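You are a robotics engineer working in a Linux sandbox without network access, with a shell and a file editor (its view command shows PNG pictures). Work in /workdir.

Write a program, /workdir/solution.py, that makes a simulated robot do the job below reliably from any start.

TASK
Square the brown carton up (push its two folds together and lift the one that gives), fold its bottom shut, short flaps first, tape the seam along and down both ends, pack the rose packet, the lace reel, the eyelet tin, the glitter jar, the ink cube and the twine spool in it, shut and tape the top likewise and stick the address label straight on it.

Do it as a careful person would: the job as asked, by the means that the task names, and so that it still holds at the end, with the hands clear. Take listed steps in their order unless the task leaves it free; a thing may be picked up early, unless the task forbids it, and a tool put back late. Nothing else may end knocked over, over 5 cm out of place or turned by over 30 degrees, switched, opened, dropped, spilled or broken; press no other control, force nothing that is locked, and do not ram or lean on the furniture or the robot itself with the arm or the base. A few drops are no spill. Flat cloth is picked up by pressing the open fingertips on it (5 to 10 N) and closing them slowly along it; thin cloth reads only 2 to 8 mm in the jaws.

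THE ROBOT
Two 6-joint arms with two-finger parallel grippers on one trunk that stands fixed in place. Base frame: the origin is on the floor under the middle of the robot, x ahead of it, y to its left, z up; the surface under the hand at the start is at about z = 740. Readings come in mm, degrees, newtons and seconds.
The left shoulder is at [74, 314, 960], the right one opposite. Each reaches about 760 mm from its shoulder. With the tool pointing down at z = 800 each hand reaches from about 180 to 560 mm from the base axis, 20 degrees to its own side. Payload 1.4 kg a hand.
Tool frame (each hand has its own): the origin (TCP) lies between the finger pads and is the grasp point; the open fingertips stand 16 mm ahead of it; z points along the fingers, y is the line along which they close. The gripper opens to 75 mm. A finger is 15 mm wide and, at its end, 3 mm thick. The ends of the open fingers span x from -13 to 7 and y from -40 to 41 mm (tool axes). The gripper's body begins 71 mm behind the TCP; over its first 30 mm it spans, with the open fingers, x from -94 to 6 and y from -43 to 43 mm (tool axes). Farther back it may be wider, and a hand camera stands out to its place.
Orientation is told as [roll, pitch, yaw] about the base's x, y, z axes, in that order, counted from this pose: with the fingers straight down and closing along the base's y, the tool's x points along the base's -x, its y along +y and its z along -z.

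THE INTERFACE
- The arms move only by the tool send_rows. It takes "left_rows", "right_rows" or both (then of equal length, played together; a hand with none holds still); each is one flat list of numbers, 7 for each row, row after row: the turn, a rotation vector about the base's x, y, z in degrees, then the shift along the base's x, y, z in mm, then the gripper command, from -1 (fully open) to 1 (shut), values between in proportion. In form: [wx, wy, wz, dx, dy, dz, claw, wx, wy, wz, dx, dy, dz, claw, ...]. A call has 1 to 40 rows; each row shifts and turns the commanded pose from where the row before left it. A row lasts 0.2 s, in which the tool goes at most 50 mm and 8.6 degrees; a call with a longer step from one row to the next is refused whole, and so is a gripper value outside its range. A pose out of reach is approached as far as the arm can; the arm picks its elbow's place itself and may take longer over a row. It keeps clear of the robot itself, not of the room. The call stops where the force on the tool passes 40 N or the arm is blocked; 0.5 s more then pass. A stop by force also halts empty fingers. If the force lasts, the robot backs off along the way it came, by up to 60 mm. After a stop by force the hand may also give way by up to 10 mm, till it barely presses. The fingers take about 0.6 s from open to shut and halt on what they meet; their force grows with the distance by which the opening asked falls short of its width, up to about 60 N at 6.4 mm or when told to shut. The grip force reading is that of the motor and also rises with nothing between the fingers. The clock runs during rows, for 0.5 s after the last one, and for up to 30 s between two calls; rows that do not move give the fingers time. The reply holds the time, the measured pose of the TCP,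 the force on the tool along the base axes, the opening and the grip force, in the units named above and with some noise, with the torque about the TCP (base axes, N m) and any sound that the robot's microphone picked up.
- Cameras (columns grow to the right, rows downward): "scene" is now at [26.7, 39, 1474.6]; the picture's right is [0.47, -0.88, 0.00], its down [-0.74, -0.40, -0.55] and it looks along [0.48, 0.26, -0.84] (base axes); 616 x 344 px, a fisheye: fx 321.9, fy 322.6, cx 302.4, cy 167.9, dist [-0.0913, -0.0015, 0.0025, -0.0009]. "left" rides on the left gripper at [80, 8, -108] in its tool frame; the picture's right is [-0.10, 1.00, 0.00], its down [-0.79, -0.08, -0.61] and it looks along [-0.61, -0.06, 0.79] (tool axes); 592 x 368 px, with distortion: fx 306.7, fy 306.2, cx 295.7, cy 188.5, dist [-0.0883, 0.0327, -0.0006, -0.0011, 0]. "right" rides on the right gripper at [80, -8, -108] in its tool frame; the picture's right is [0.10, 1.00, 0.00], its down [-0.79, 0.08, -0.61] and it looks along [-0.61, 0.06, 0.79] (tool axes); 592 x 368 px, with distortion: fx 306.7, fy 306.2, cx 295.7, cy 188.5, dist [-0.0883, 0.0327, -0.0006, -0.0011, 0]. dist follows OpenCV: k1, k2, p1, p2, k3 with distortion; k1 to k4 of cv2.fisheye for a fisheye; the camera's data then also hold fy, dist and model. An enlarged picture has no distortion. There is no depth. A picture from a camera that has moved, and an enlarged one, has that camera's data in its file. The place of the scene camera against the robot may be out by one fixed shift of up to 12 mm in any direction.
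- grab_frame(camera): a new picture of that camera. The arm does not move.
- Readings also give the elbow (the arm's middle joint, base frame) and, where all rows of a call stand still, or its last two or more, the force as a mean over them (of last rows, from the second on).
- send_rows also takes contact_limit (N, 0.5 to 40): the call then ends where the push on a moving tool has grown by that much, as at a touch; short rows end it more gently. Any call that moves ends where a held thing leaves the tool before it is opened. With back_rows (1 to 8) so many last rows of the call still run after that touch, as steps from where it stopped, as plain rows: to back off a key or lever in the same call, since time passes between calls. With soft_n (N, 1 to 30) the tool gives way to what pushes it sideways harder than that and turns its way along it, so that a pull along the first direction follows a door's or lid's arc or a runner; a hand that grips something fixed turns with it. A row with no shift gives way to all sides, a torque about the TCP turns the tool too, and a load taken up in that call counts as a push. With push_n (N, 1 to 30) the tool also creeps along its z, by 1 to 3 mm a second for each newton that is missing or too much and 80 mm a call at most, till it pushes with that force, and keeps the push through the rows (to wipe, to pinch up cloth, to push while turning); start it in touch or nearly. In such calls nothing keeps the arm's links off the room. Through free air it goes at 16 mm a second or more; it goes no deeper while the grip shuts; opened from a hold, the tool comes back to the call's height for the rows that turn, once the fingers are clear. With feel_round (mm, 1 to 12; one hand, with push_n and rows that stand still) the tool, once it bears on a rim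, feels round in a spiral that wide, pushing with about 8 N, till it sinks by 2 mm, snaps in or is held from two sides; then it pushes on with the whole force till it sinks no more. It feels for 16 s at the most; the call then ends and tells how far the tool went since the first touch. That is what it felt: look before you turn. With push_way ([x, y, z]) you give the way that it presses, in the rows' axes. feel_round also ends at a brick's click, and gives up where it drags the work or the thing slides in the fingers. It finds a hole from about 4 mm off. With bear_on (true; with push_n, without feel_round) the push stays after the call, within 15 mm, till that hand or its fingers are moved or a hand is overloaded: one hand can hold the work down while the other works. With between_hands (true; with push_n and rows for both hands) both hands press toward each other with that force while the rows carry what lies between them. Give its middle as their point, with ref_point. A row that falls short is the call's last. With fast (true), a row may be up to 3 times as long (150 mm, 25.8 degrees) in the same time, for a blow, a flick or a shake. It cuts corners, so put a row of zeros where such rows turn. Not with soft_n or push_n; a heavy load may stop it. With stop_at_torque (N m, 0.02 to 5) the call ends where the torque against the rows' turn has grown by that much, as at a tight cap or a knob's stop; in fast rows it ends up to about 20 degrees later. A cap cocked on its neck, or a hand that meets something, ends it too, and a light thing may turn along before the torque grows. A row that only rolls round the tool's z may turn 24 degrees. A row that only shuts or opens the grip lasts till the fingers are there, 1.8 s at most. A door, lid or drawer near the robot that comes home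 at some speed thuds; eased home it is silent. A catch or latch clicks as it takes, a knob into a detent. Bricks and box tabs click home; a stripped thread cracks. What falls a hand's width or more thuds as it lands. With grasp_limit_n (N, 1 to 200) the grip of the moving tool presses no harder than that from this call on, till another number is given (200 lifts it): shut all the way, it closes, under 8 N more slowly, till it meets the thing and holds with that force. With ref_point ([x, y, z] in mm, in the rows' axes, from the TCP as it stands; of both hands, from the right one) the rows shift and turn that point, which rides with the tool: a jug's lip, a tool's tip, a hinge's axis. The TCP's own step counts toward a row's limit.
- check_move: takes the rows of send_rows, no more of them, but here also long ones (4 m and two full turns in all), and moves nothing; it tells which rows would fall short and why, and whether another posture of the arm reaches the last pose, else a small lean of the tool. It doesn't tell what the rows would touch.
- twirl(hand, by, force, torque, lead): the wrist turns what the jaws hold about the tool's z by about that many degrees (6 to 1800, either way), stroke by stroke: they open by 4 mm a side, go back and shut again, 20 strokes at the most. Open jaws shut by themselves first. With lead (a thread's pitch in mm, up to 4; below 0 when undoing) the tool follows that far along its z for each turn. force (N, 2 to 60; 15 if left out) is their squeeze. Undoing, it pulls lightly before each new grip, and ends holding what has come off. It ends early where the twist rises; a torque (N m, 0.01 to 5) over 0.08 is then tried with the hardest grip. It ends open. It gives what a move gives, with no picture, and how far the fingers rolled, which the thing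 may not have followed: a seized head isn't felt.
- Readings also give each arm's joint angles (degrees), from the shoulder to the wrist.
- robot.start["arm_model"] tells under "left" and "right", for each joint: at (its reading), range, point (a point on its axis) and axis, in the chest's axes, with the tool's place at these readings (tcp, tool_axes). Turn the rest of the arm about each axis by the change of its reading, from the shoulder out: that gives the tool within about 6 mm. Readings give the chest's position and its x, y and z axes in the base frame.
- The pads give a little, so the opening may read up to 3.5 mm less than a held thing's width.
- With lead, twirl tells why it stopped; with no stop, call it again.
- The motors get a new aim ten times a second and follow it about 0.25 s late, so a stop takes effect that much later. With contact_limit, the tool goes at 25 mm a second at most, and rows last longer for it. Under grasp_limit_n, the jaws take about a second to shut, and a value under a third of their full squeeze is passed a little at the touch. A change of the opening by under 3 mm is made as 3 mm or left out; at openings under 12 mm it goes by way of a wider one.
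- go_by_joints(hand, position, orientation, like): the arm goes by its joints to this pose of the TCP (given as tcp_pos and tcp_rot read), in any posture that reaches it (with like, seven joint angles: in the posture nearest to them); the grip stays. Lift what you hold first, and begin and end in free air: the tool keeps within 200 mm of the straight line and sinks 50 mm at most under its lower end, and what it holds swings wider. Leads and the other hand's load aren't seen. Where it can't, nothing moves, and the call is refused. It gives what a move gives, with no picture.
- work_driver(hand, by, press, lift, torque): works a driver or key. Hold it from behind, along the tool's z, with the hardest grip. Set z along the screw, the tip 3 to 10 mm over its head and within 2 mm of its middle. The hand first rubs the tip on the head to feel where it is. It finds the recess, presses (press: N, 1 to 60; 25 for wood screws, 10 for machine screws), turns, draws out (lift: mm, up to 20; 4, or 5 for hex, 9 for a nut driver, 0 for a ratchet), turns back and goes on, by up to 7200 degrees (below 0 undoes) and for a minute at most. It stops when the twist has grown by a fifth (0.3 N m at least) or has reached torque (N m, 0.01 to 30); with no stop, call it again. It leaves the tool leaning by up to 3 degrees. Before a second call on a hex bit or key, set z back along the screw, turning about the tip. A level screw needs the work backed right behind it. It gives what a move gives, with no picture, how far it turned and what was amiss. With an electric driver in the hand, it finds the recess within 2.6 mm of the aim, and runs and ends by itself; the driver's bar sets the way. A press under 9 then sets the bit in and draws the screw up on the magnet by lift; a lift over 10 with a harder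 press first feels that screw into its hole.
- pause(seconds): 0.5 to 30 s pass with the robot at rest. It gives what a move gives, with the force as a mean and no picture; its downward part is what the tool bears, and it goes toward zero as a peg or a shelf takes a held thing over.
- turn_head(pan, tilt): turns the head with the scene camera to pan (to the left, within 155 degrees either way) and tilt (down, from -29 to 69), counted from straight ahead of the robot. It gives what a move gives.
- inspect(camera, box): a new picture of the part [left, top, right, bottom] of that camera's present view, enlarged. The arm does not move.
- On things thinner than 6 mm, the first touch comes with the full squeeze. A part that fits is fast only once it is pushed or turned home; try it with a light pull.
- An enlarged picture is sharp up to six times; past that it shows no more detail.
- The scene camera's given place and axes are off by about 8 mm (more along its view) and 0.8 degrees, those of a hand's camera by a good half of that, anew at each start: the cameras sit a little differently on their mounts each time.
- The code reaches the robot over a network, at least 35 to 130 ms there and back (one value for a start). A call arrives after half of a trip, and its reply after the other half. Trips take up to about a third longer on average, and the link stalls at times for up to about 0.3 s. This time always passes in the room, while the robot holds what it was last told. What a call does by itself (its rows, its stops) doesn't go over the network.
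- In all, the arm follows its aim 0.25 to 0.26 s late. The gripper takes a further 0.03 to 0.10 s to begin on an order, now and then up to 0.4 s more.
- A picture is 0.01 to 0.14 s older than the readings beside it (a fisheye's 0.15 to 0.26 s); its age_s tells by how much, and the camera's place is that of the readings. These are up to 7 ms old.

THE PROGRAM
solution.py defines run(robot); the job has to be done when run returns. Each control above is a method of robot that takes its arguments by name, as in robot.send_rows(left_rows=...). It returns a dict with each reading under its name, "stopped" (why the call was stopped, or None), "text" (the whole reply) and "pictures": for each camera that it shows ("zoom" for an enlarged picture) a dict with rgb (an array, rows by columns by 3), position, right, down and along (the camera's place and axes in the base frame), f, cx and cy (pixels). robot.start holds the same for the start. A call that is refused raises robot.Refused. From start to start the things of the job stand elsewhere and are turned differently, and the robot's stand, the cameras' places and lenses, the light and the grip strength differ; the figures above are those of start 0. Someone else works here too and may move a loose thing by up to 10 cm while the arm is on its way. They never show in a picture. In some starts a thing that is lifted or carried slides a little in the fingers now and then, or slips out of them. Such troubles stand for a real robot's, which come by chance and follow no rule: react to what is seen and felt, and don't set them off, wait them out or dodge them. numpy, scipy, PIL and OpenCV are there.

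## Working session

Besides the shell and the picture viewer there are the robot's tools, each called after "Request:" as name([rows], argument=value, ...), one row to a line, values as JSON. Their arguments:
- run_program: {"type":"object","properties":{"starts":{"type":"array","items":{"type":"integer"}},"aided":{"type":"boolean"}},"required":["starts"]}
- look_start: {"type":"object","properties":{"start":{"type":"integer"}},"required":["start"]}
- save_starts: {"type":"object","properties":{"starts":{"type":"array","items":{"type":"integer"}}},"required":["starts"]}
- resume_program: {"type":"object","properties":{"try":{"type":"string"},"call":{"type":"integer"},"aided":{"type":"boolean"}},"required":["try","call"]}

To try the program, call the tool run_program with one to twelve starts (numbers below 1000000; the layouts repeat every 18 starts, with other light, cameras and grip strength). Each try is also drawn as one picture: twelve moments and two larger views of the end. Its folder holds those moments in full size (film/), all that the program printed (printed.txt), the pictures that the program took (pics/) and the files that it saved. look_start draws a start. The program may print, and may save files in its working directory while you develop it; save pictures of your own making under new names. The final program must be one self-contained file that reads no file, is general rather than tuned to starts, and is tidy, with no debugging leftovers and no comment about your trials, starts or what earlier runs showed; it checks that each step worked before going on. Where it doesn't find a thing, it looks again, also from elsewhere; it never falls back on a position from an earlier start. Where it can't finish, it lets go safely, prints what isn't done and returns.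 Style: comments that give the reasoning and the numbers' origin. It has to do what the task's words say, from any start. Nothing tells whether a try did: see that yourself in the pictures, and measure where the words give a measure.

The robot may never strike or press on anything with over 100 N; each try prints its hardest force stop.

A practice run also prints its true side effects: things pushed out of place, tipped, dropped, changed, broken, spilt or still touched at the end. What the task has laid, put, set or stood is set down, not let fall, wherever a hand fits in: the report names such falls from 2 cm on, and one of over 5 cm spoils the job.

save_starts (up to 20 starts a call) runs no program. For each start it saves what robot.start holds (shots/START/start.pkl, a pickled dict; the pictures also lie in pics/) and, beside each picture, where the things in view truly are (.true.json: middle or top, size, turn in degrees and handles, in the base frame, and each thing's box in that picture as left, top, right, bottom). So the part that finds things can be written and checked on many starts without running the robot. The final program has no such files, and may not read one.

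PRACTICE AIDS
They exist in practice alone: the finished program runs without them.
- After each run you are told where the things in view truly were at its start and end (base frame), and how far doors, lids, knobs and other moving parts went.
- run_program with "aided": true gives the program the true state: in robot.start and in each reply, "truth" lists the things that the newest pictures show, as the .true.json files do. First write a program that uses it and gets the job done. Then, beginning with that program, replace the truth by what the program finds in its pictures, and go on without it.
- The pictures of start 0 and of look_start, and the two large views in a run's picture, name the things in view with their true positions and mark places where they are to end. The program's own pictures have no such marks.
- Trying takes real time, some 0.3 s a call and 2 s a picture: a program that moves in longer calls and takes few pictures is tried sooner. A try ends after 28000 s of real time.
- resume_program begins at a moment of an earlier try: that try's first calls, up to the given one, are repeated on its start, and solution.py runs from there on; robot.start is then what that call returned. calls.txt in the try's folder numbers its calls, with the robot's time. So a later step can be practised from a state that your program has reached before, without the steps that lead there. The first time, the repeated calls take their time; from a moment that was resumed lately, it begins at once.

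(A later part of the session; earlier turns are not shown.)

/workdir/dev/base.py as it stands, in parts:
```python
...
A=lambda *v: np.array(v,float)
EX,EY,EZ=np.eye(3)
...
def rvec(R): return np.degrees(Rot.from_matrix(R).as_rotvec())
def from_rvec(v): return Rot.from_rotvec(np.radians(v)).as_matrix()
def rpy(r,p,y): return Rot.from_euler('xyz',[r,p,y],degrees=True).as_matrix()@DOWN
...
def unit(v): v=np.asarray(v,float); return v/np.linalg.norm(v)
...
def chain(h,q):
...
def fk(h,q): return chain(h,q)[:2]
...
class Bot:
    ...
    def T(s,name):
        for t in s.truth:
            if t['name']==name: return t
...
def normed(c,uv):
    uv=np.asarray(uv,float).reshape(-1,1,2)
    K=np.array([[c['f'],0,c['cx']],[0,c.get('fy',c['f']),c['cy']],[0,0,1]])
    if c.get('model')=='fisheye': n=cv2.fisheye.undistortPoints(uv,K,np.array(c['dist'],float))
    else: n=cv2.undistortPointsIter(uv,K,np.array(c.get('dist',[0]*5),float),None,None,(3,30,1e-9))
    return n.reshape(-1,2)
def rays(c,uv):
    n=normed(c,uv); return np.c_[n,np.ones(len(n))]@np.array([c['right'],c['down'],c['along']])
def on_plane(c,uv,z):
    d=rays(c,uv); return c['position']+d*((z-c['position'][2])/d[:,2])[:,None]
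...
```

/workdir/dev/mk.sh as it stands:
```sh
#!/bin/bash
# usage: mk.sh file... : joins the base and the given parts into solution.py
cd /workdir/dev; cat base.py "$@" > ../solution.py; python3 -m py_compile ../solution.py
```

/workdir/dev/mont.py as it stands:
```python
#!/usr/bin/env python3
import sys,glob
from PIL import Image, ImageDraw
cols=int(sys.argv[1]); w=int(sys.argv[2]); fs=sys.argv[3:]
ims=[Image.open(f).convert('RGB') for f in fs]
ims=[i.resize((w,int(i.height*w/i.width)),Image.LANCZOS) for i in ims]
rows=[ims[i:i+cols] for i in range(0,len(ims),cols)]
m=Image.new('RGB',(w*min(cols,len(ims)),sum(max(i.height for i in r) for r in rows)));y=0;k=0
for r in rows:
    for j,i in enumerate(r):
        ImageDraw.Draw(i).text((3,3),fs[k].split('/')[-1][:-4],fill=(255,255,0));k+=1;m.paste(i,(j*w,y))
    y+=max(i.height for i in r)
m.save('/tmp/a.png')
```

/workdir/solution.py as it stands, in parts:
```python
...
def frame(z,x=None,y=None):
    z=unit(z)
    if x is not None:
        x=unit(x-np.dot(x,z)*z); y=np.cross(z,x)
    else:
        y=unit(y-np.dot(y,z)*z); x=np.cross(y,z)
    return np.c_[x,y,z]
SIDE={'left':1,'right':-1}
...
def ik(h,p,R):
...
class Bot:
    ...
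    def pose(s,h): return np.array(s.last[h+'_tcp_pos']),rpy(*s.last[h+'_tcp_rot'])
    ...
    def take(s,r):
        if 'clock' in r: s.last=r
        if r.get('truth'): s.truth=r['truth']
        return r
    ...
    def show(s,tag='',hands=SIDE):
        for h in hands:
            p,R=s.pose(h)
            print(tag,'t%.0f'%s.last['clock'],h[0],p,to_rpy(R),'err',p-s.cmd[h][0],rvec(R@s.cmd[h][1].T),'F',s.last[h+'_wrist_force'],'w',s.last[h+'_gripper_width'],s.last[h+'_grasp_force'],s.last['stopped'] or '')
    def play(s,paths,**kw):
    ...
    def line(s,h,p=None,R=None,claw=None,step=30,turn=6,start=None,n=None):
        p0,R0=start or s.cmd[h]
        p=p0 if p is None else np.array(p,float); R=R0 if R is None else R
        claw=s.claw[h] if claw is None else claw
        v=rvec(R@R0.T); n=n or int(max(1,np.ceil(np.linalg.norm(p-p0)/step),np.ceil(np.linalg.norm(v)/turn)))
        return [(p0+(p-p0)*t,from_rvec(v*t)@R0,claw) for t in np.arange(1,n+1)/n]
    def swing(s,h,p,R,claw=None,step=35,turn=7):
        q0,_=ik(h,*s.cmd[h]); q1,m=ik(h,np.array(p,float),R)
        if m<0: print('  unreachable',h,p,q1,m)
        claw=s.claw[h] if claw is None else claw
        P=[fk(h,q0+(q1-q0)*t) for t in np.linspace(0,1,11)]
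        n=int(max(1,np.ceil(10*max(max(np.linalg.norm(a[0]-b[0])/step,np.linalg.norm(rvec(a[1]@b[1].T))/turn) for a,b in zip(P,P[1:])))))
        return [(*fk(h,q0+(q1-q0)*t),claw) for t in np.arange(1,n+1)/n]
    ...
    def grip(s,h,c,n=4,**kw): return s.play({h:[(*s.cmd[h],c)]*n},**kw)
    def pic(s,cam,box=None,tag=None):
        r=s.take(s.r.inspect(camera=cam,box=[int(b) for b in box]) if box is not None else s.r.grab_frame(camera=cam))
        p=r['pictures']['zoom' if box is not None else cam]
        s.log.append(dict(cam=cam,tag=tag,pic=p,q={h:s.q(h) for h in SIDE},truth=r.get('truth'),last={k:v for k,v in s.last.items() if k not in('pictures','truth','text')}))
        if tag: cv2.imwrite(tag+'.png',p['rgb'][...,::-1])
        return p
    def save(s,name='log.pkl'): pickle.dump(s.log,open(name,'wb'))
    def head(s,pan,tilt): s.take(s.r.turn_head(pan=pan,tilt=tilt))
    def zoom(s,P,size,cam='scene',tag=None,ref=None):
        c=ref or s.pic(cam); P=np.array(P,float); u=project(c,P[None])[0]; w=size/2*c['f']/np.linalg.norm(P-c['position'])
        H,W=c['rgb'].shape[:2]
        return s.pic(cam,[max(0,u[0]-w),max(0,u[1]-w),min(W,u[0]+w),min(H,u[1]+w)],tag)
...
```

View /tmp/a.png

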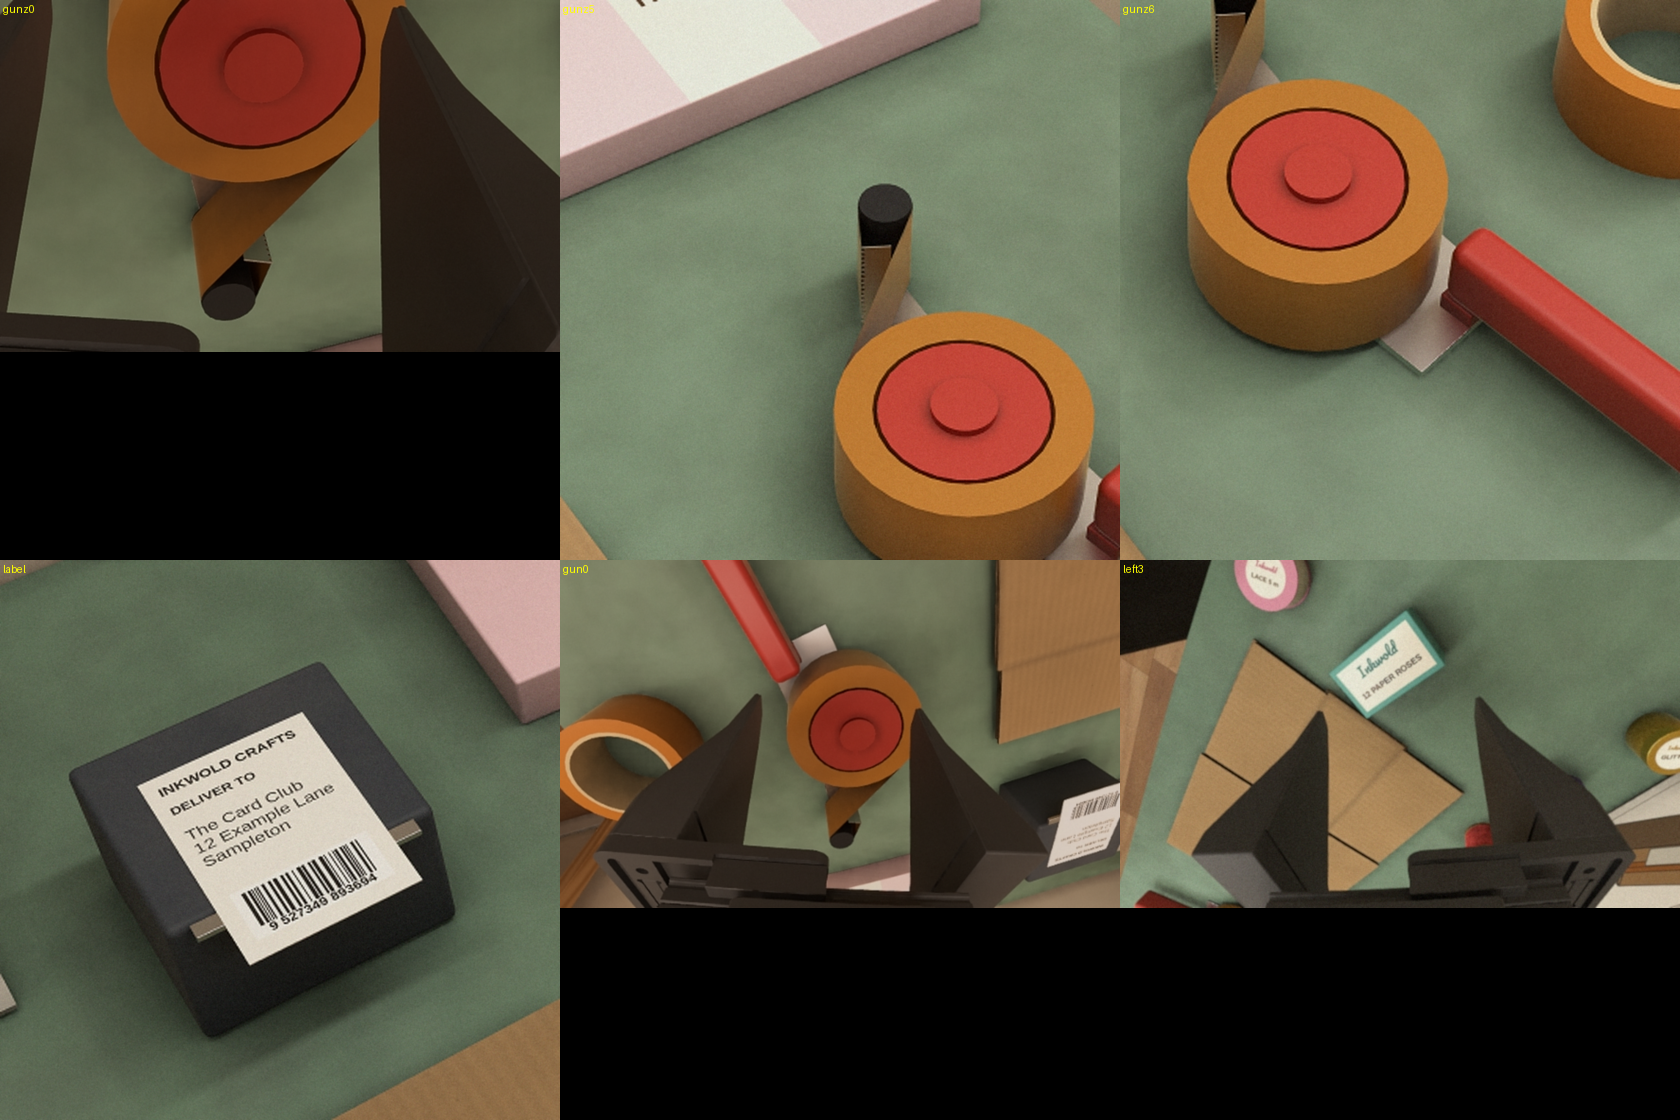

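```bash
cd /workdir/dev && cat > ba0.py <<'EOF'
from base import *
import sys
from scipy.optimize import least_squares
from scipy.sparse import lil_matrix
L=pickle.load(open(sys.argv[1],'rb'))
L=[l for l in L if (l['cam']=='scene' and l['tag'] is None and 'model' not in l['pic']) or (l['cam']!='scene' and 'model' in l['pic'])]
sift=cv2.SIFT_create(3000,contrastThreshold=0.015)
F=[]
for l in L:
    g=cv2.cvtColor(l['pic']['rgb'],cv2.COLOR_RGB2GRAY)
    k=2 if l['cam']!='scene' else 1
    g=cv2.resize(g,None,fx=k,fy=k,interpolation=cv2.INTER_CUBIC)
    kp,d=sift.detectAndCompute(g,None)
    uv=(np.array([x.pt for x in kp])+.5)/k-.5
    d=np.sqrt(d/d.sum(1,keepdims=True))
    F.append((uv,d,rays(l['pic'],uv)))
print([len(f[0]) for f in F])
bf=cv2.BFMatcher()
M=[]
for i in range(len(L)):
    row=[]
    for j in range(i+1,len(L)):
        ci,cj=L[i]['pic']['position'],L[j]['pic']['position']
        if np.linalg.norm(ci-cj)<30: continue
        m=[(a.queryIdx,a.trainIdx) for a,b in bf.knnMatch(F[i][1],F[j][1],k=2) if a.distance<0.8*b.distance]
        if len(m)<8: continue
        m=np.array(m)
        Pi=on_plane(L[i]['pic'],F[i][0][m[:,0]],770);Pj=on_plane(L[j]['pic'],F[j][0][m[:,1]],770)
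        ok=(np.linalg.norm(Pi-Pj,axis=1)<120)&(Pi[:,0]>200)&(Pi[:,0]<1100)
        if L[i]['cam']==L[j]['cam']: ok&=np.linalg.norm(F[i][0][m[:,0]]-F[j][0][m[:,1]],axis=1)>4
        m=m[ok]
        if len(m)<10: continue
        E,inl=cv2.findEssentialMat(normed(L[i]['pic'],F[i][0][m[:,0]]),normed(L[j]['pic'],F[j][0][m[:,1]]),np.eye(3),cv2.RANSAC,0.999,0.003)
        if inl is None or inl.sum()<10: continue
        m=m[inl.ravel()>0]; M.append((i,j,F[i][0][m[:,0]],F[j][0][m[:,1]])); row.append((j,len(m)))
    print(i,L[i]['cam'],row)
pickle.dump((L,M),open('/tmp/m.pkl','wb'))
EOF
python3 ba0.py ../runs/004_start0/log.pkl; cd ../runs/004_start0; ../../dev/mont.py 5 380 left?.png right?.png
```

```text
[637, 462, 760, 350, 365, 534, 1190, 853, 1576, 912, 1456, 954, 1322, 1048, 1166, 1436, 1495, 1182, 1246, 1003, 747, 849, 1107, 879, 1137, 869, 836, 678, 1010, 999, 1036, 593, 598, 985, 618]
0 scene [(6, 19), (7, 28), (8, 11), (9, 17), (10, 14), (12, 33), (13, 18), (14, 15), (15, 13), (16, 18), (17, 12), (19, 17), (21, 11), (28, 17)]
1 scene [(6, 10), (7, 21), (9, 16), (13, 19), (14, 15), (17, 16), (19, 22), (28, 13)]
2 scene [(7, 14), (8, 35), (10, 33), (12, 21), (13, 16), (14, 16), (15, 10), (16, 16), (17, 19), (19, 13), (22, 16), (24, 11), (28, 12), (30, 15), (33, 10)]
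3 scene [(28, 10)]
4 scene [(22, 12)]
5 scene []
6 left [(7, 26), (8, 27), (9, 18), (10, 28), (12, 19), (13, 33), (14, 101), (15, 77), (16, 97), (17, 25), (18, 63), (19, 37), (20, 15), (21, 16), (22, 12), (24, 13), (25, 12), (28, 15), (30, 10), (31, 13), (32, 12)]
7 left [(8, 21), (9, 72), (10, 33), (11, 25), (12, 36), (13, 82), (14, 63), (15, 71), (16, 58), (17, 35), (18, 36), (19, 75), (21, 17), (22, 13), (23, 14), (24, 12), (26, 10), (27, 13), (28, 61), (31, 16), (32, 28)]
8 left [(9, 17), (10, 112), (11, 21), (12, 80), (13, 39), (14, 65), (15, 41), (16, 118), (17, 31), (18, 35), (19, 35), (20, 10), (21, 11), (22, 15), (23, 15), (27, 10), (28, 21), (31, 11)]
9 left [(12, 35), (13, 41), (14, 48), (15, 80), (16, 67), (17, 23), (18, 44), (19, 25), (20, 10), (21, 16), (28, 26), (32, 26)]
10 left [(11, 21), (12, 47), (13, 23), (14, 92), (15, 32), (16, 91), (17, 42), (18, 19), (19, 32), (20, 11), (21, 17), (22, 15), (23, 15), (25, 12), (27, 15), (28, 28), (31, 17), (32, 11), (33, 10)]
11 left [(13, 19), (14, 15), (15, 15), (16, 23), (17, 21), (19, 19), (22, 14), (23, 15), (24, 11), (28, 17), (31, 14)]
12 left [(13, 40), (14, 53), (15, 65), (16, 70), (17, 32), (18, 30), (19, 44), (21, 10), (22, 12), (23, 12), (24, 12), (25, 10), (28, 28), (31, 14), (32, 19)]
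13 left [(14, 68), (15, 57), (16, 84), (17, 66), (18, 51), (19, 80), (21, 17), (22, 16), (28, 58), (31, 12), (32, 13)]
14 left [(15, 81), (16, 161), (17, 43), (18, 68), (19, 62), (20, 12), (21, 17), (22, 12), (23, 14), (24, 12), (25, 15), (27, 11), (28, 23), (30, 12), (31, 17), (32, 18), (33, 12)]
15 left [(16, 121), (17, 44), (18, 121), (19, 42), (21, 17), (22, 13), (23, 11), (27, 10), (28, 35), (31, 12), (32, 18)]
16 left [(17, 49), (18, 112), (19, 68), (20, 13), (21, 22), (22, 11), (24, 12), (25, 15), (27, 16), (28, 32), (29, 11), (31, 17), (32, 19)]
17 left [(18, 44), (19, 67), (20, 16), (21, 12), (22, 18), (23, 15), (24, 16), (26, 14), (28, 30), (31, 11), (32, 10)]
18 left [(19, 43), (21, 13), (22, 11), (28, 22), (31, 11), (32, 13)]
19 left [(21, 19), (22, 15), (23, 15), (24, 16), (26, 11), (27, 10), (28, 48), (31, 16), (32, 12)]
20 right [(21, 25), (22, 34), (23, 105), (24, 36), (25, 72), (26, 45), (27, 66), (28, 11), (29, 131), (30, 69), (31, 21), (32, 14), (33, 74), (34, 40)]
21 right [(22, 22), (23, 17), (24, 43), (25, 12), (26, 39), (27, 21), (28, 21), (29, 19), (30, 30), (31, 18), (32, 76), (33, 23)]
22 right [(23, 27), (24, 21), (25, 69), (26, 32), (27, 51), (28, 25), (29, 51), (30, 60), (31, 38), (32, 24), (33, 46), (34, 37)]
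23 right [(24, 42), (25, 27), (26, 32), (27, 33), (28, 17), (29, 34), (30, 43), (31, 20), (32, 16), (33, 52), (34, 15)]
24 right [(25, 12), (26, 29), (27, 16), (28, 18), (29, 32), (30, 21), (31, 10), (32, 25), (33, 18)]
25 right [(26, 45), (27, 100), (29, 62), (30, 73), (31, 16), (32, 11), (33, 59), (34, 75)]
26 right [(27, 47), (29, 40), (30, 48), (31, 37), (32, 28), (33, 37), (34, 24)]
27 right [(28, 12), (29, 59), (30, 50), (31, 16), (32, 11), (33, 51), (34, 51)]
28 right [(31, 14), (32, 37)]
29 right [(30, 66), (31, 24), (32, 17), (33, 94), (34, 37)]
30 right [(32, 24), (33, 167), (34, 71)]
31 right [(32, 24)]
32 right [(33, 15)]
33 right [(34, 73)]
34 right []
```

View /tmp/a.png

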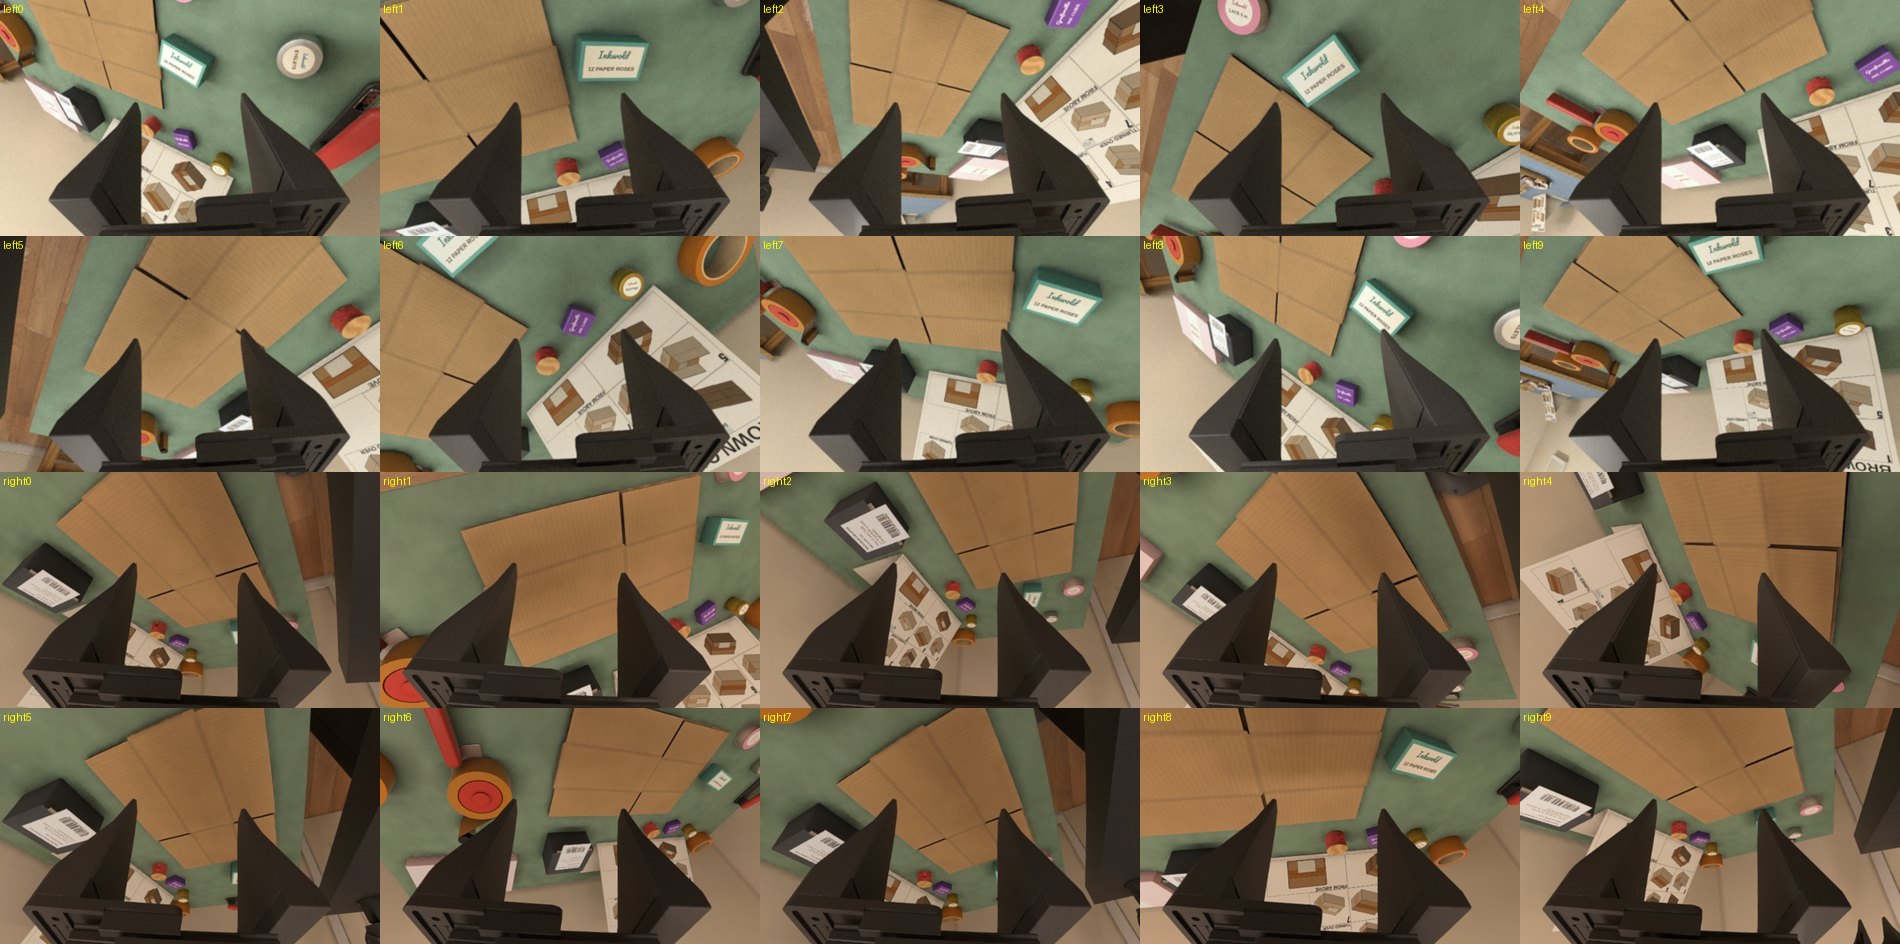

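```bash
cd /workdir/dev && cat > ba1.py <<'EOF'
from base import *
from scipy.optimize import least_squares
from scipy.sparse import lil_matrix
L,M=pickle.load(open('/tmp/m.pkl','rb'))
# tracks by union-find
par={}
def find(a):
    while par.setdefault(a,a)!=a: par[a]=par[par[a]];a=par[a]
    return a
def key(i,u): return (i,round(u[0],1),round(u[1],1))
def ortho(c):
    U,_,V=np.linalg.svd(np.c_[c['right'],c['down'],c['along']]);return U@V
C0=np.array([l['pic']['position'] for l in L]);R0=np.array([ortho(l['pic']) for l in L])
grp=np.array([0 if l['cam']=='scene' else i-5 for i,l in enumerate(L)]);G=grp.max()+1
I=np.concatenate([[i]*len(a) for i,j,a,b in M]);J=np.concatenate([[j]*len(a) for i,j,a,b in M])
na=np.concatenate([normed(L[i]['pic'],a) for i,j,a,b in M]);nb=np.concatenate([normed(L[j]['pic'],b) for i,j,a,b in M])
ua=np.concatenate([a for i,j,a,b in M]);ub=np.concatenate([b for i,j,a,b in M])
ha=np.c_[na,np.ones(len(na))];hb=np.c_[nb,np.ones(len(nb))]
ha/=np.linalg.norm(ha,axis=1)[:,None];hb/=np.linalg.norm(hb,axis=1)[:,None]
def poses(x):
    x=x.reshape(G,6)[grp];return C0+x[:,:3],from_rvec(x[:,3:])@R0
def epi(x):
    C,R=poses(x);a=np.einsum('nij,nj->ni',R[I],ha);b=np.einsum('nij,nj->ni',R[J],hb);t=C[J]-C[I];t/=np.linalg.norm(t,axis=1)[:,None]
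    ta=np.cross(t,a);tb=np.cross(t,b)
    return 306*np.sum(ta*b,1)/np.sqrt((ta**2).sum(1)+(tb**2).sum(1))
x=np.zeros(G*6)
pri=np.tile([8,8,8,3,3,3.],G);pri[3:6]=.8
for sc in (10,4,1.5,0.6):
  for it in range(6):
    r=epi(x);Jm=np.array([(epi(x+1e-3*e)-r)/1e-3 for e in np.eye(G*6)]).T
    w=1/(1+(r/sc)**2)/sc**2/4
    x=x-np.linalg.solve(Jm.T@(Jm*w[:,None])+np.diag(1/pri**2),Jm.T@(w*r)+x/pri**2)
  print(sc,np.percentile(abs(epi(x)),[25,50,75,90]))
r=epi(x);ok=abs(r)<1.0
for k in np.nonzero(ok)[0]: par[find(key(I[k],ua[k]))]=find(key(J[k],ub[k]))
tr={}
for a in list(par): tr.setdefault(find(a),[]).append(a)
tr=[t for t in tr.values() if len(t)>=3 and len({a[0] for a in t})==len(t)]
C,R=poses(x)
obs=[];X=[]
for t in tr:
    ds=np.array([R[a[0]]@unit([*normed(L[a[0]]['pic'],a[1:])[0],1]) for a in t]);cs=np.array([C[a[0]] for a in t])
    Q=np.eye(3)-ds[:,:,None]*ds[:,None]
    if np.linalg.eigvalsh(Q.sum(0))[0]<0.01: continue
    p=np.linalg.solve(Q.sum(0),np.einsum('nij,nj->i',Q,cs))
    e=np.linalg.norm(np.einsum('nij,nj->ni',Q,p-cs),axis=1)/np.linalg.norm(p-cs,axis=1)*306
    if e.max()<4 and p[2]>700 and p[0]>250 and np.linalg.norm(p-cs,axis=1).min()>170:
        obs+=[(a[0],len(X),*normed(L[a[0]]['pic'],a[1:])[0]) for a in t];X.append(p)
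obs=np.array(obs);X=np.array(X);oi=obs[:,0].astype(int);oj=obs[:,1].astype(int)
print(len(X),len(obs),np.bincount(oi))
def res(v):
    C,R=poses(v[:G*6]);P=v[G*6:].reshape(-1,3);Y=np.einsum('nji,nj->ni',R[oi],P[oj]-C[oi])
    return np.r_[(306*(Y[:,:2]/Y[:,2:]-obs[:,2:])).ravel()/.4,v[:G*6]/pri]
S=lil_matrix((len(obs)*2+G*6,G*6+X.size),dtype=int)
for k in range(len(obs)):
    S[2*k:2*k+2,grp[oi[k]]*6:grp[oi[k]]*6+6]=1;S[2*k:2*k+2,G*6+3*oj[k]:G*6+3*oj[k]+3]=1
for k in range(G*6): S[len(obs)*2+k,k]=1
from scipy.optimize._numdiff import approx_derivative,group_columns
from scipy.sparse.linalg import spsolve
from scipy.sparse import diags,eye
v=np.r_[x,X.ravel()];gr=group_columns(S)
for it in range(15):
    r=res(v);Jm=approx_derivative(res,v,method='2-point',abs_step=1e-4,sparsity=(S,gr)).tocsr()
    w=1/(1+(r/2)**2);w[-G*6:]=1
    v=v-spsolve((Jm.T@diags(w)@Jm+1e-6*eye(len(v))).tocsc(),Jm.T@(w*r))
print(np.percentile(abs(res(v))*.4,[50,75,90]))
x=v[:G*6];X=v[G*6:].reshape(-1,3);C,R=poses(x)
for i,l in enumerate(L):
    if i>=5: print(i,l['cam'],l['q'].get(l['cam'],''),x.reshape(G,6)[grp[i]],(oi==i).sum())
sel=(X[:,0]<560)&(X[:,1]<150)&(X[:,1]>-250);print('carton z',np.percentile(X[sel,2],[10,25,50,75,90]))
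sel=(np.linalg.norm(X[:,:2]-[640,-180],axis=1)<60);print('label',np.median(X[sel],axis=0))
sel=(np.linalg.norm(X[:,:2]-[387,220],axis=1)<40);print('rose',np.median(X[sel],axis=0))
pickle.dump((L,C,R,X,obs),open('/tmp/ba.pkl','wb'))
EOF
time python3 ba1.py
```

```text
10 [0.1 0.2 0.5 0.9]
4 [0.1 0.2 0.4 0.7]
1.5 [0.1 0.2 0.4 0.7]
0.6 [0.1 0.2 0.3 0.7]
624 3255 [ 28  19  54   4   3   0  98 119 141  78 114  42 121 136 159 139 191 106 121 105 126  82 141  94  72 108  79  91 103 133 131  48  72 119  78]
[0.1 0.3 0.6]
5 scene  [10.4  0.3 -1.9  0.4 -0.2  0.2] 0
6 left [-23.6  11.  107.6  68.2  59.6 -15.3] [-1.4  4.1  1.   1.1 -1.4 -0.7] 98
7 left [28.  25.2 93.4 62.7 99.1 22.7] [-1.5 -1.  -0.6  0.1 -0.4 -0.7] 119
8 left [ 15.1  16.6  81.4  71.6  75.1 -47.1] [-0.  -1.4  2.1  0.5 -1.2 -0.7] 141
9 left [ 12.8  41.   72.5  80.   88.8 -34.5] [ 0.2 -0.9 -1.   0.1 -1.4 -0.8] 78
10 left [32.7 24.7 71.1 72.8 80.4  2.9] [-0.3 -4.2  1.   0.7 -0.7 -0.8] 114
11 left [47.4 29.6 78.5 66.5 91.9 -0.6] [-2.  -5.6 -2.   0.6 -0.7 -0.8] 42
12 left [ 13.7  39.2  56.3  76.9 100.2 -29.3] [ 2.   0.4  1.8  0.4 -0.5 -0.6] 121
13 left [ 24.5  -3.8 120.4  42.   78.1  26. ] [-1.8  0.7  0.5  0.8 -0.8 -0.6] 136
14 left [-9.6 16.2 99.2 70.3 55.4  8.1] [-1.4  3.   0.4  0.7 -1.3 -0.7] 159
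15 left [  1.1   0.5 114.6  48.9  67.5 -26.1] [-0.9  2.3  3.1  0.8 -1.1 -0.4] 139
16 left [ 15.3 -10.3 118.1  58.   80.1 -41.6] [-1.9 -0.5  2.2  0.4 -1.3 -0.6] 191
17 left [33.5  2.8 91.6 80.2 86.3 19.6] [-2.5 -1.2  0.9  0.2 -0.7 -0.8] 106
18 left [-17.9  21.3 107.2  70.3  41.3 -26.9] [-1.7  3.7 -1.   1.  -1.9 -0.5] 121
19 left [ 42.7  10.8 102.9  68.7 111.1  25. ] [-2.6 -3.3 -0.6  0.3 -0.3 -0.5] 105
20 right [ 28.5 -10.3 122.6  51.5  86.4 -24.3] [-1.7 -0.5  0.5 -1.4  0.4 -0.4] 126
21 right [ 12.2  11.2 108.   63.3  67.6  27.5] [ 3.2  0.3 -1.6 -1.5  0.8  0.2] 82
22 right [  9.5  19.2  66.6  79.8  77.5 -49.7] [-1.4  1.4  1.3 -1.1  0.9 -0.4] 141
23 right [ 38.9  -0.5 117.9  52.4  99.3  -7.6] [-0.3 -0.  -0.5 -1.6  0.1 -0.1] 94
24 right [ 61.1  14.1 112.3  35.9 125.1 -11.2] [ 0.2 -0.7 -0.  -1.5 -0.3 -0.1] 72
25 right [  9.2   5.5 106.1  60.3  77.7 -52.6] [-2.4  0.2 -0.2 -1.1  0.7 -0.5] 108
26 right [-17.6  -0.6  99.2  78.5  69.4 -24.7] [ 0.1 -0.1  1.2 -0.6  1.3 -0.2] 79
27 right [  9.3   1.9 107.4  65.7  77.9 -45.4] [-1.  -0.   1.6 -1.   0.9 -0.4] 91
28 right [50.  29.9 82.6 48.2 94.5 51.6] [ 2.5 -0.6 -3.8 -1.9  0.2 -0.2] 103
29 right [ 14.9  -1.5 117.7  44.4  66.6 -34.2] [-2.8  0.7 -0.1 -1.3  0.7 -0.7] 133
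30 right [ 35.6   7.9 101.8  59.4  96.8 -31.5] [-1.   0.9 -0.6 -1.4  0.2 -0.2] 131
31 right [12.8 31.8 80.9 79.3 60.6 -7.3] [ 2.6  1.7  0.7 -1.6  0.4  0.2] 48
32 right [16.7 43.7 75.7 68.7 59.3 25.1] [ 4.2  1.4 -2.5 -1.7  0.6  0.1] 72
33 right [ 33.3  10.4 105.5  52.2  92.8 -28.2] [-0.7 -0.1 -0.6 -1.3  0.3 -0.5] 119
34 right [-21.9  39.3  78.1  70.3  82.3  -2.9] [ 4.2 -0.9 -1.  -0.5  1.4 -0. ] 78
carton z [739.7 746.5 750.5 751.4 752.2]
label [ 618.  -185.6  812. ]
rose [383.4 219.7 773.1]
real	0m9.820s
user	0m12.296s
sys	0m0.279s
```

```bash
cd /workdir/dev && cat > ba2.py <<'EOF'
from base import *
from scipy.optimize import least_squares
np.set_printoptions(precision=2)
L,C,R,X,obs=pickle.load(open('/tmp/ba.pkl','rb'))
def ortho(c):
    U,_,V=np.linalg.svd(np.c_[c['right'],c['down'],c['along']]);return U@V
def tau(h,q):
    p,Rt,P,Ax,Rs=chain(h,q)
    ms=[(1,1.47,(P[1]+P[2])/2),(2,.98,(P[2]+P[3])/2),(3,.47,(P[3]+P[4])/2),(4,.4,P[4]*.3+P[5]*.7),(5,.8,p-100*Rt[:,2]-35*Rt[:,0])]
    return np.array([sum(np.dot(Ax[i],np.cross(c-P[i],-9.81*m*EZ))/1000 for k,m,c in ms if k>=i) for i in range(6)])
idx=[i for i,l in enumerate(L) if l['cam']!='scene']
mount={}
for i in idx:
    h=L[i]['cam'];p,Rt=np.array(L[i]['last'][h+'_tcp_pos']),rpy(*L[i]['last'][h+'_tcp_rot'])
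    mount.setdefault(h,[]).append(np.r_[Rt.T@(L[i]['pic']['position']-p),rvec(Rt.T@ortho(L[i]['pic']))])
for h in mount: print(h,np.mean(mount[h],0),np.std(mount[h],0)); mount[h]=np.mean(mount[h],0)
T={i:tau(L[i]['cam'],L[i]['q'][L[i]['cam']]) for i in idx}
prev={};SG={}
for i in idx:
    h=L[i]['cam'];SG[i]=np.sign(L[i]['q'][h]-prev.get(h,A(-65,0,85,80,90,0)));prev[h]=L[i]['q'][h]
def res(v,use):
    out=[];g=v[:7];Rg=from_rvec(g[3:6]);c0=A(400,0,900)
    for i in idx:
        h=L[i]['cam'];k=7+24*(h=='right');a,m,c,bl=v[k:k+24].reshape(4,6)
        p,Rt=fk(h,L[i]['q'][h]+a+c*T[i]+bl*SG[i])
        Cc=p+Rt@(mount[h][:3]+m[:3]);Rc=Rt@from_rvec(m[3:])@from_rvec(mount[h][3:])
        Co=c0+g[:3]+(1+g[6]/100)*Rg@(C[i]-c0);Ro=Rg@R[i]
        out.append(np.r_[(Cc-Co)/.7,rvec(Rc@Ro.T)/.15])
    pri=np.r_[[20]*3,[3]*3,3,np.tile(np.r_[[2]*6,[3]*3,[.4]*3,[.3 if 'c' in use else 1e-4]*6,[.2 if 'b' in use else 1e-4]*6],2)]
    return np.r_[np.ravel(out),v/pri]
for use in ('','c','cb'):
    r=least_squares(res,np.zeros(55),args=(use,),loss='soft_l1',f_scale=2)
    e=r.fun[:-55].reshape(-1,6)*[.7,.7,.7,.15,.15,.15]
    print(use,'rms',e.std(0),'\n g',r.x[:7]);print(r.x[7:].reshape(8,6))
EOF
time python3 ba2.py
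```

```text
left [  80.64    7.51 -108.19  -28.47  -31.4    91.66] [0.3  0.36 0.24 0.06 0.06 0.06]
right [  79.79   -8.29 -108.32  -30.58  -27.66   81.01] [0.24 0.26 0.28 0.06 0.05 0.03]
 rms [0.61 0.62 0.61 0.16 0.23 0.13] 
 g [ 0.73 -4.52 -1.88 -0.23  0.27 -0.84 -0.89]
[[ 0.76  0.46 -0.02 -1.09 -0.2  -0.78]
 [-2.85 -1.1  -0.5  -0.51  0.24  0.07]
 [-0.    0.    0.    0.    0.    0.  ]
 [ 0.   -0.    0.   -0.   -0.    0.  ]
 [-0.62  0.33  0.29  0.97  1.12  0.33]
 [-3.66  2.76  2.52  0.26 -0.25 -0.08]
 [ 0.    0.    0.    0.    0.   -0.  ]
 [ 0.    0.    0.   -0.   -0.   -0.  ]]
c rms [0.51 0.59 0.58 0.1  0.09 0.13] 
 g [ 0.22 -4.5  -4.32 -0.27  0.49 -0.82 -0.83]
[[ 0.76  0.31 -0.9  -1.29 -0.31 -0.74]
 [-2.53 -0.68 -0.02 -0.49  0.26  0.05]
 [ 0.    0.04  0.21  0.35  0.47 -0.02]
 [ 0.   -0.    0.   -0.   -0.   -0.  ]
 [-0.6   0.18 -1.    0.82  0.93  0.37]
 [-3.37  2.39  3.22  0.3  -0.07 -0.06]
 [ 0.    0.03  0.25  0.37  1.07 -0.04]
 [ 0.    0.   -0.    0.   -0.   -0.  ]]
cb rms [0.47 0.59 0.57 0.08 0.1  0.12] 
 g [-0.06 -4.74 -4.41 -0.25  0.54 -0.85 -0.85]
[[ 0.8   0.15 -0.54 -1.26 -0.29 -0.72]
 [-2.8  -0.68  0.05 -0.5   0.29  0.05]
 [-0.    0.06  0.14  0.36  0.28 -0.02]
 [ 0.03 -0.07  0.02 -0.01 -0.08  0.  ]
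 [-0.63  0.12 -0.86  0.8   0.95  0.38]
 [-3.34  2.42  3.22  0.26 -0.06 -0.06]
 [ 0.    0.04  0.24  0.36  0.77 -0.03]
 [ 0.03 -0.01 -0.02 -0.01 -0.09 -0.02]]
real	0m10.790s
user	0m14.327s
sys	0m0.087s
```

```bash
cd /workdir/dev && cat > cal0.py <<'EOF'
def tau(h,q,load=0,at=None):
    p,Rt,P,Ax,Rs=chain(h,q)
    ms=[(1,1.47,(P[1]+P[2])/2),(2,.98,(P[2]+P[3])/2),(3,.47,(P[3]+P[4])/2),(4,.4,P[4]*.3+P[5]*.7),(5,.8,p-100*Rt[:,2]-35*Rt[:,0])]
    return np.array([sum(np.dot(Ax[i],np.cross(c-P[i],-9.81*m*EZ))/1000 for k,m,c in ms if k>=i) for i in range(6)])
OFF={'left':A(.78,.2,-.6,-1.26,-.3,-.72),'right':A(-.62,.14,-.86,.8,.95,.38)}
SAG=A(0,.05,.2,.36,.4,0)
def to_true(h,p,R):
    q,_=ik(h,p,R); return fk(h,q+OFF[h]+SAG*tau(h,q))
def to_read(h,p,R):
    q,m=ik(h,p,R); 
    if m<-1: print('  unreachable',h,p,q,m)
    return fk(h,q-OFF[h]-SAG*tau(h,q))
class CBot(Bot):
    def __init__(s,robot):
        Bot.__init__(s,robot); s.tc={h:to_true(h,*s.cmd[h]) for h in SIDE}
    def tplay(s,paths,**kw):
        ok=s.play({h:[(*to_read(h,p,R),c) for p,R,c in v] for h,v in paths.items()},**kw)
        for h,v in paths.items(): s.tc[h]=v[-1][:2] if ok else s.tp(h)
        return ok
    def tp(s,h): return to_true(h,*s.pose(h))
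    def tl(s,h,tip=None,R=None,claw=None,step=30,turn=6,start=None,n=None):
        p0,R0=start or s.tc[h]; R=R0 if R is None else R
        tip=p0+16*R0[:,2] if tip is None else np.array(tip,float)
        return [(p-16*r[:,2],r,c) for p,r,c in s.line(h,tip,R,claw,step,turn,(p0+16*R0[:,2],R0),n)]
    def ts(s,h,tip,R,claw=None):
        return [(*to_true(h,p,r),c) for p,r,c in s.swing(h,*to_read(h,np.array(tip,float)-16*R[:,2],R),claw)]
    def tgo(s,h,tip=None,R=None,claw=None,step=30,turn=6,**kw): return s.tplay({h:s.tl(h,tip,R,claw,step,turn)},**kw)
    def tj(s,h,tip,R,claw=None,**kw): return s.tplay({h:s.ts(h,tip,R,claw)},**kw)
    def tip(s,h): p,R=s.tp(h); return p+16*R[:,2]
    def ctip(s,h): p,R=s.tc[h]; return p+16*R[:,2]
    def tby(s,h,d,**kw): return s.tgo(h,s.ctip(h)+np.array(d,float),**kw)
    def st(s,tag='',hands=(),pic=False):
        if pic: s.pic('scene',tag=tag)
        else: s.take(s.r.grab_frame(camera='scene'))
        c=s.T('brown carton'); o=[tag,'t%.0f'%s.last['clock']]
        if c: o+=[c['centre'],c['yaw'],c['tilt']]
        o+=[''.join(w[0] for w in t['name'].split()[2:])+'=%.0f'%t['now'] for t in s.truth if t['name'].startswith('brown carton') and 'now' in t]
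        for h in hands: o+=['|',h[0],s.tip(h),'e',s.tip(h)-s.ctip(h),'F',s.last[h+'_wrist_force'],'w',s.last[h+'_gripper_width']]
        print(*o)
PARK={h:fk(h,A(-65,0,85,80,90,0)) for h in SIDE}
def park(b,hands=SIDE):
    b.play({h:b.swing(h,*PARK[h]) for h in hands})
    for h in hands: b.tc[h]=to_true(h,*b.cmd[h])
EOF
cat > e2.py <<'EOF'
def run(robot):
    b=CBot(robot)
    park(b); b.head(0,55); c=b.pic('scene')
    # gripper from several sides
    for i,(R,cl) in enumerate([(frame(A(0,1,0),x=A(-1,0,-.5)),-1),(frame(A(0,1,0),x=A(-1,0,-.5)),1),(frame(A(0,1,0),x=A(.7,0,-.7)),-1),(frame(A(0,1,0),x=A(.7,0,-.7)),1)]):
        b.tj('right',A(400,100,1080),R,cl); b.grip('right',cl); b.zoom(A(400,-30,1100),330,tag=f'g{i}',ref=c)
    RR=rpy(45,0,0);RL=rpy(-30,0,0)
    b.tplay({'right':b.ts('right',A(405,-275,850),RR,1),'left':b.ts('left',A(405,163,850),RL,1)})
    b.tplay({'right':b.tl('right',A(405,-275,748),step=15),'left':b.tl('left',A(405,163,748),step=15)})
    b.st('a',SIDE,True)
    for h in SIDE:
        for k in range(4):
            b.tby(h,[0,0,-3]); b.show('z',[h])
        b.tby(h,[0,0,6])
    b.tby('left',[0,-6,0])
    for k in range(5):
        b.tby('right',[0,7,0],step=4); b.st(f'b{k}',SIDE,k==4)
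    for th in (10,25,45,70,90,100):
        t=np.radians(th); b.tgo('right',A(405,-85-155*np.cos(t),744+155*np.sin(t)),step=10); b.st(f'c{th}',SIDE,True)
    b.tby('right',[0,-60,0],step=8); b.st('d',SIDE,True)
    b.tby('right',[0,-60,0],step=8); b.st('e',SIDE,True)
    robot.pause(seconds=5); b.st('f')
    b.save()
EOF
./mk.sh cal0.py e2.py; python3 - <<'EOF'
exec(open('/workdir/solution.py').read())
for R in (frame(A(0,1,0),x=A(-1,0,-.5)),frame(A(0,1,0),x=A(.7,0,-.7))): print(ik('right',A(400,84,1080),R))
for p in (A(405,-275,750),A(405,-60,900)): print(ik('right',p,rpy(45,0,0)))
print(ik('left',A(405,163,750),rpy(-30,0,0)))
EOF
```

```text
(array([ 29.9,  25. , 102. , -37. ,  29.9,  63.4]), np.float64(27.85018278108456))
(array([ 35.2,  12.1, 116.7, -38.9,  35.2, -45. ]), np.float64(33.17571404054128))
(array([-13.4,  54.3,  93.2,  45.5,  46.5, -18.6]), np.float64(42.4728221723047))
(array([17.5, 30.6, 96.2, 36.5, 47.6, 24. ]), np.float64(45.58462727108361))
(array([  7.9,  45.4, 103.2,  26.9,  60.3,   9.1]), np.float64(58.31198699293681))
```

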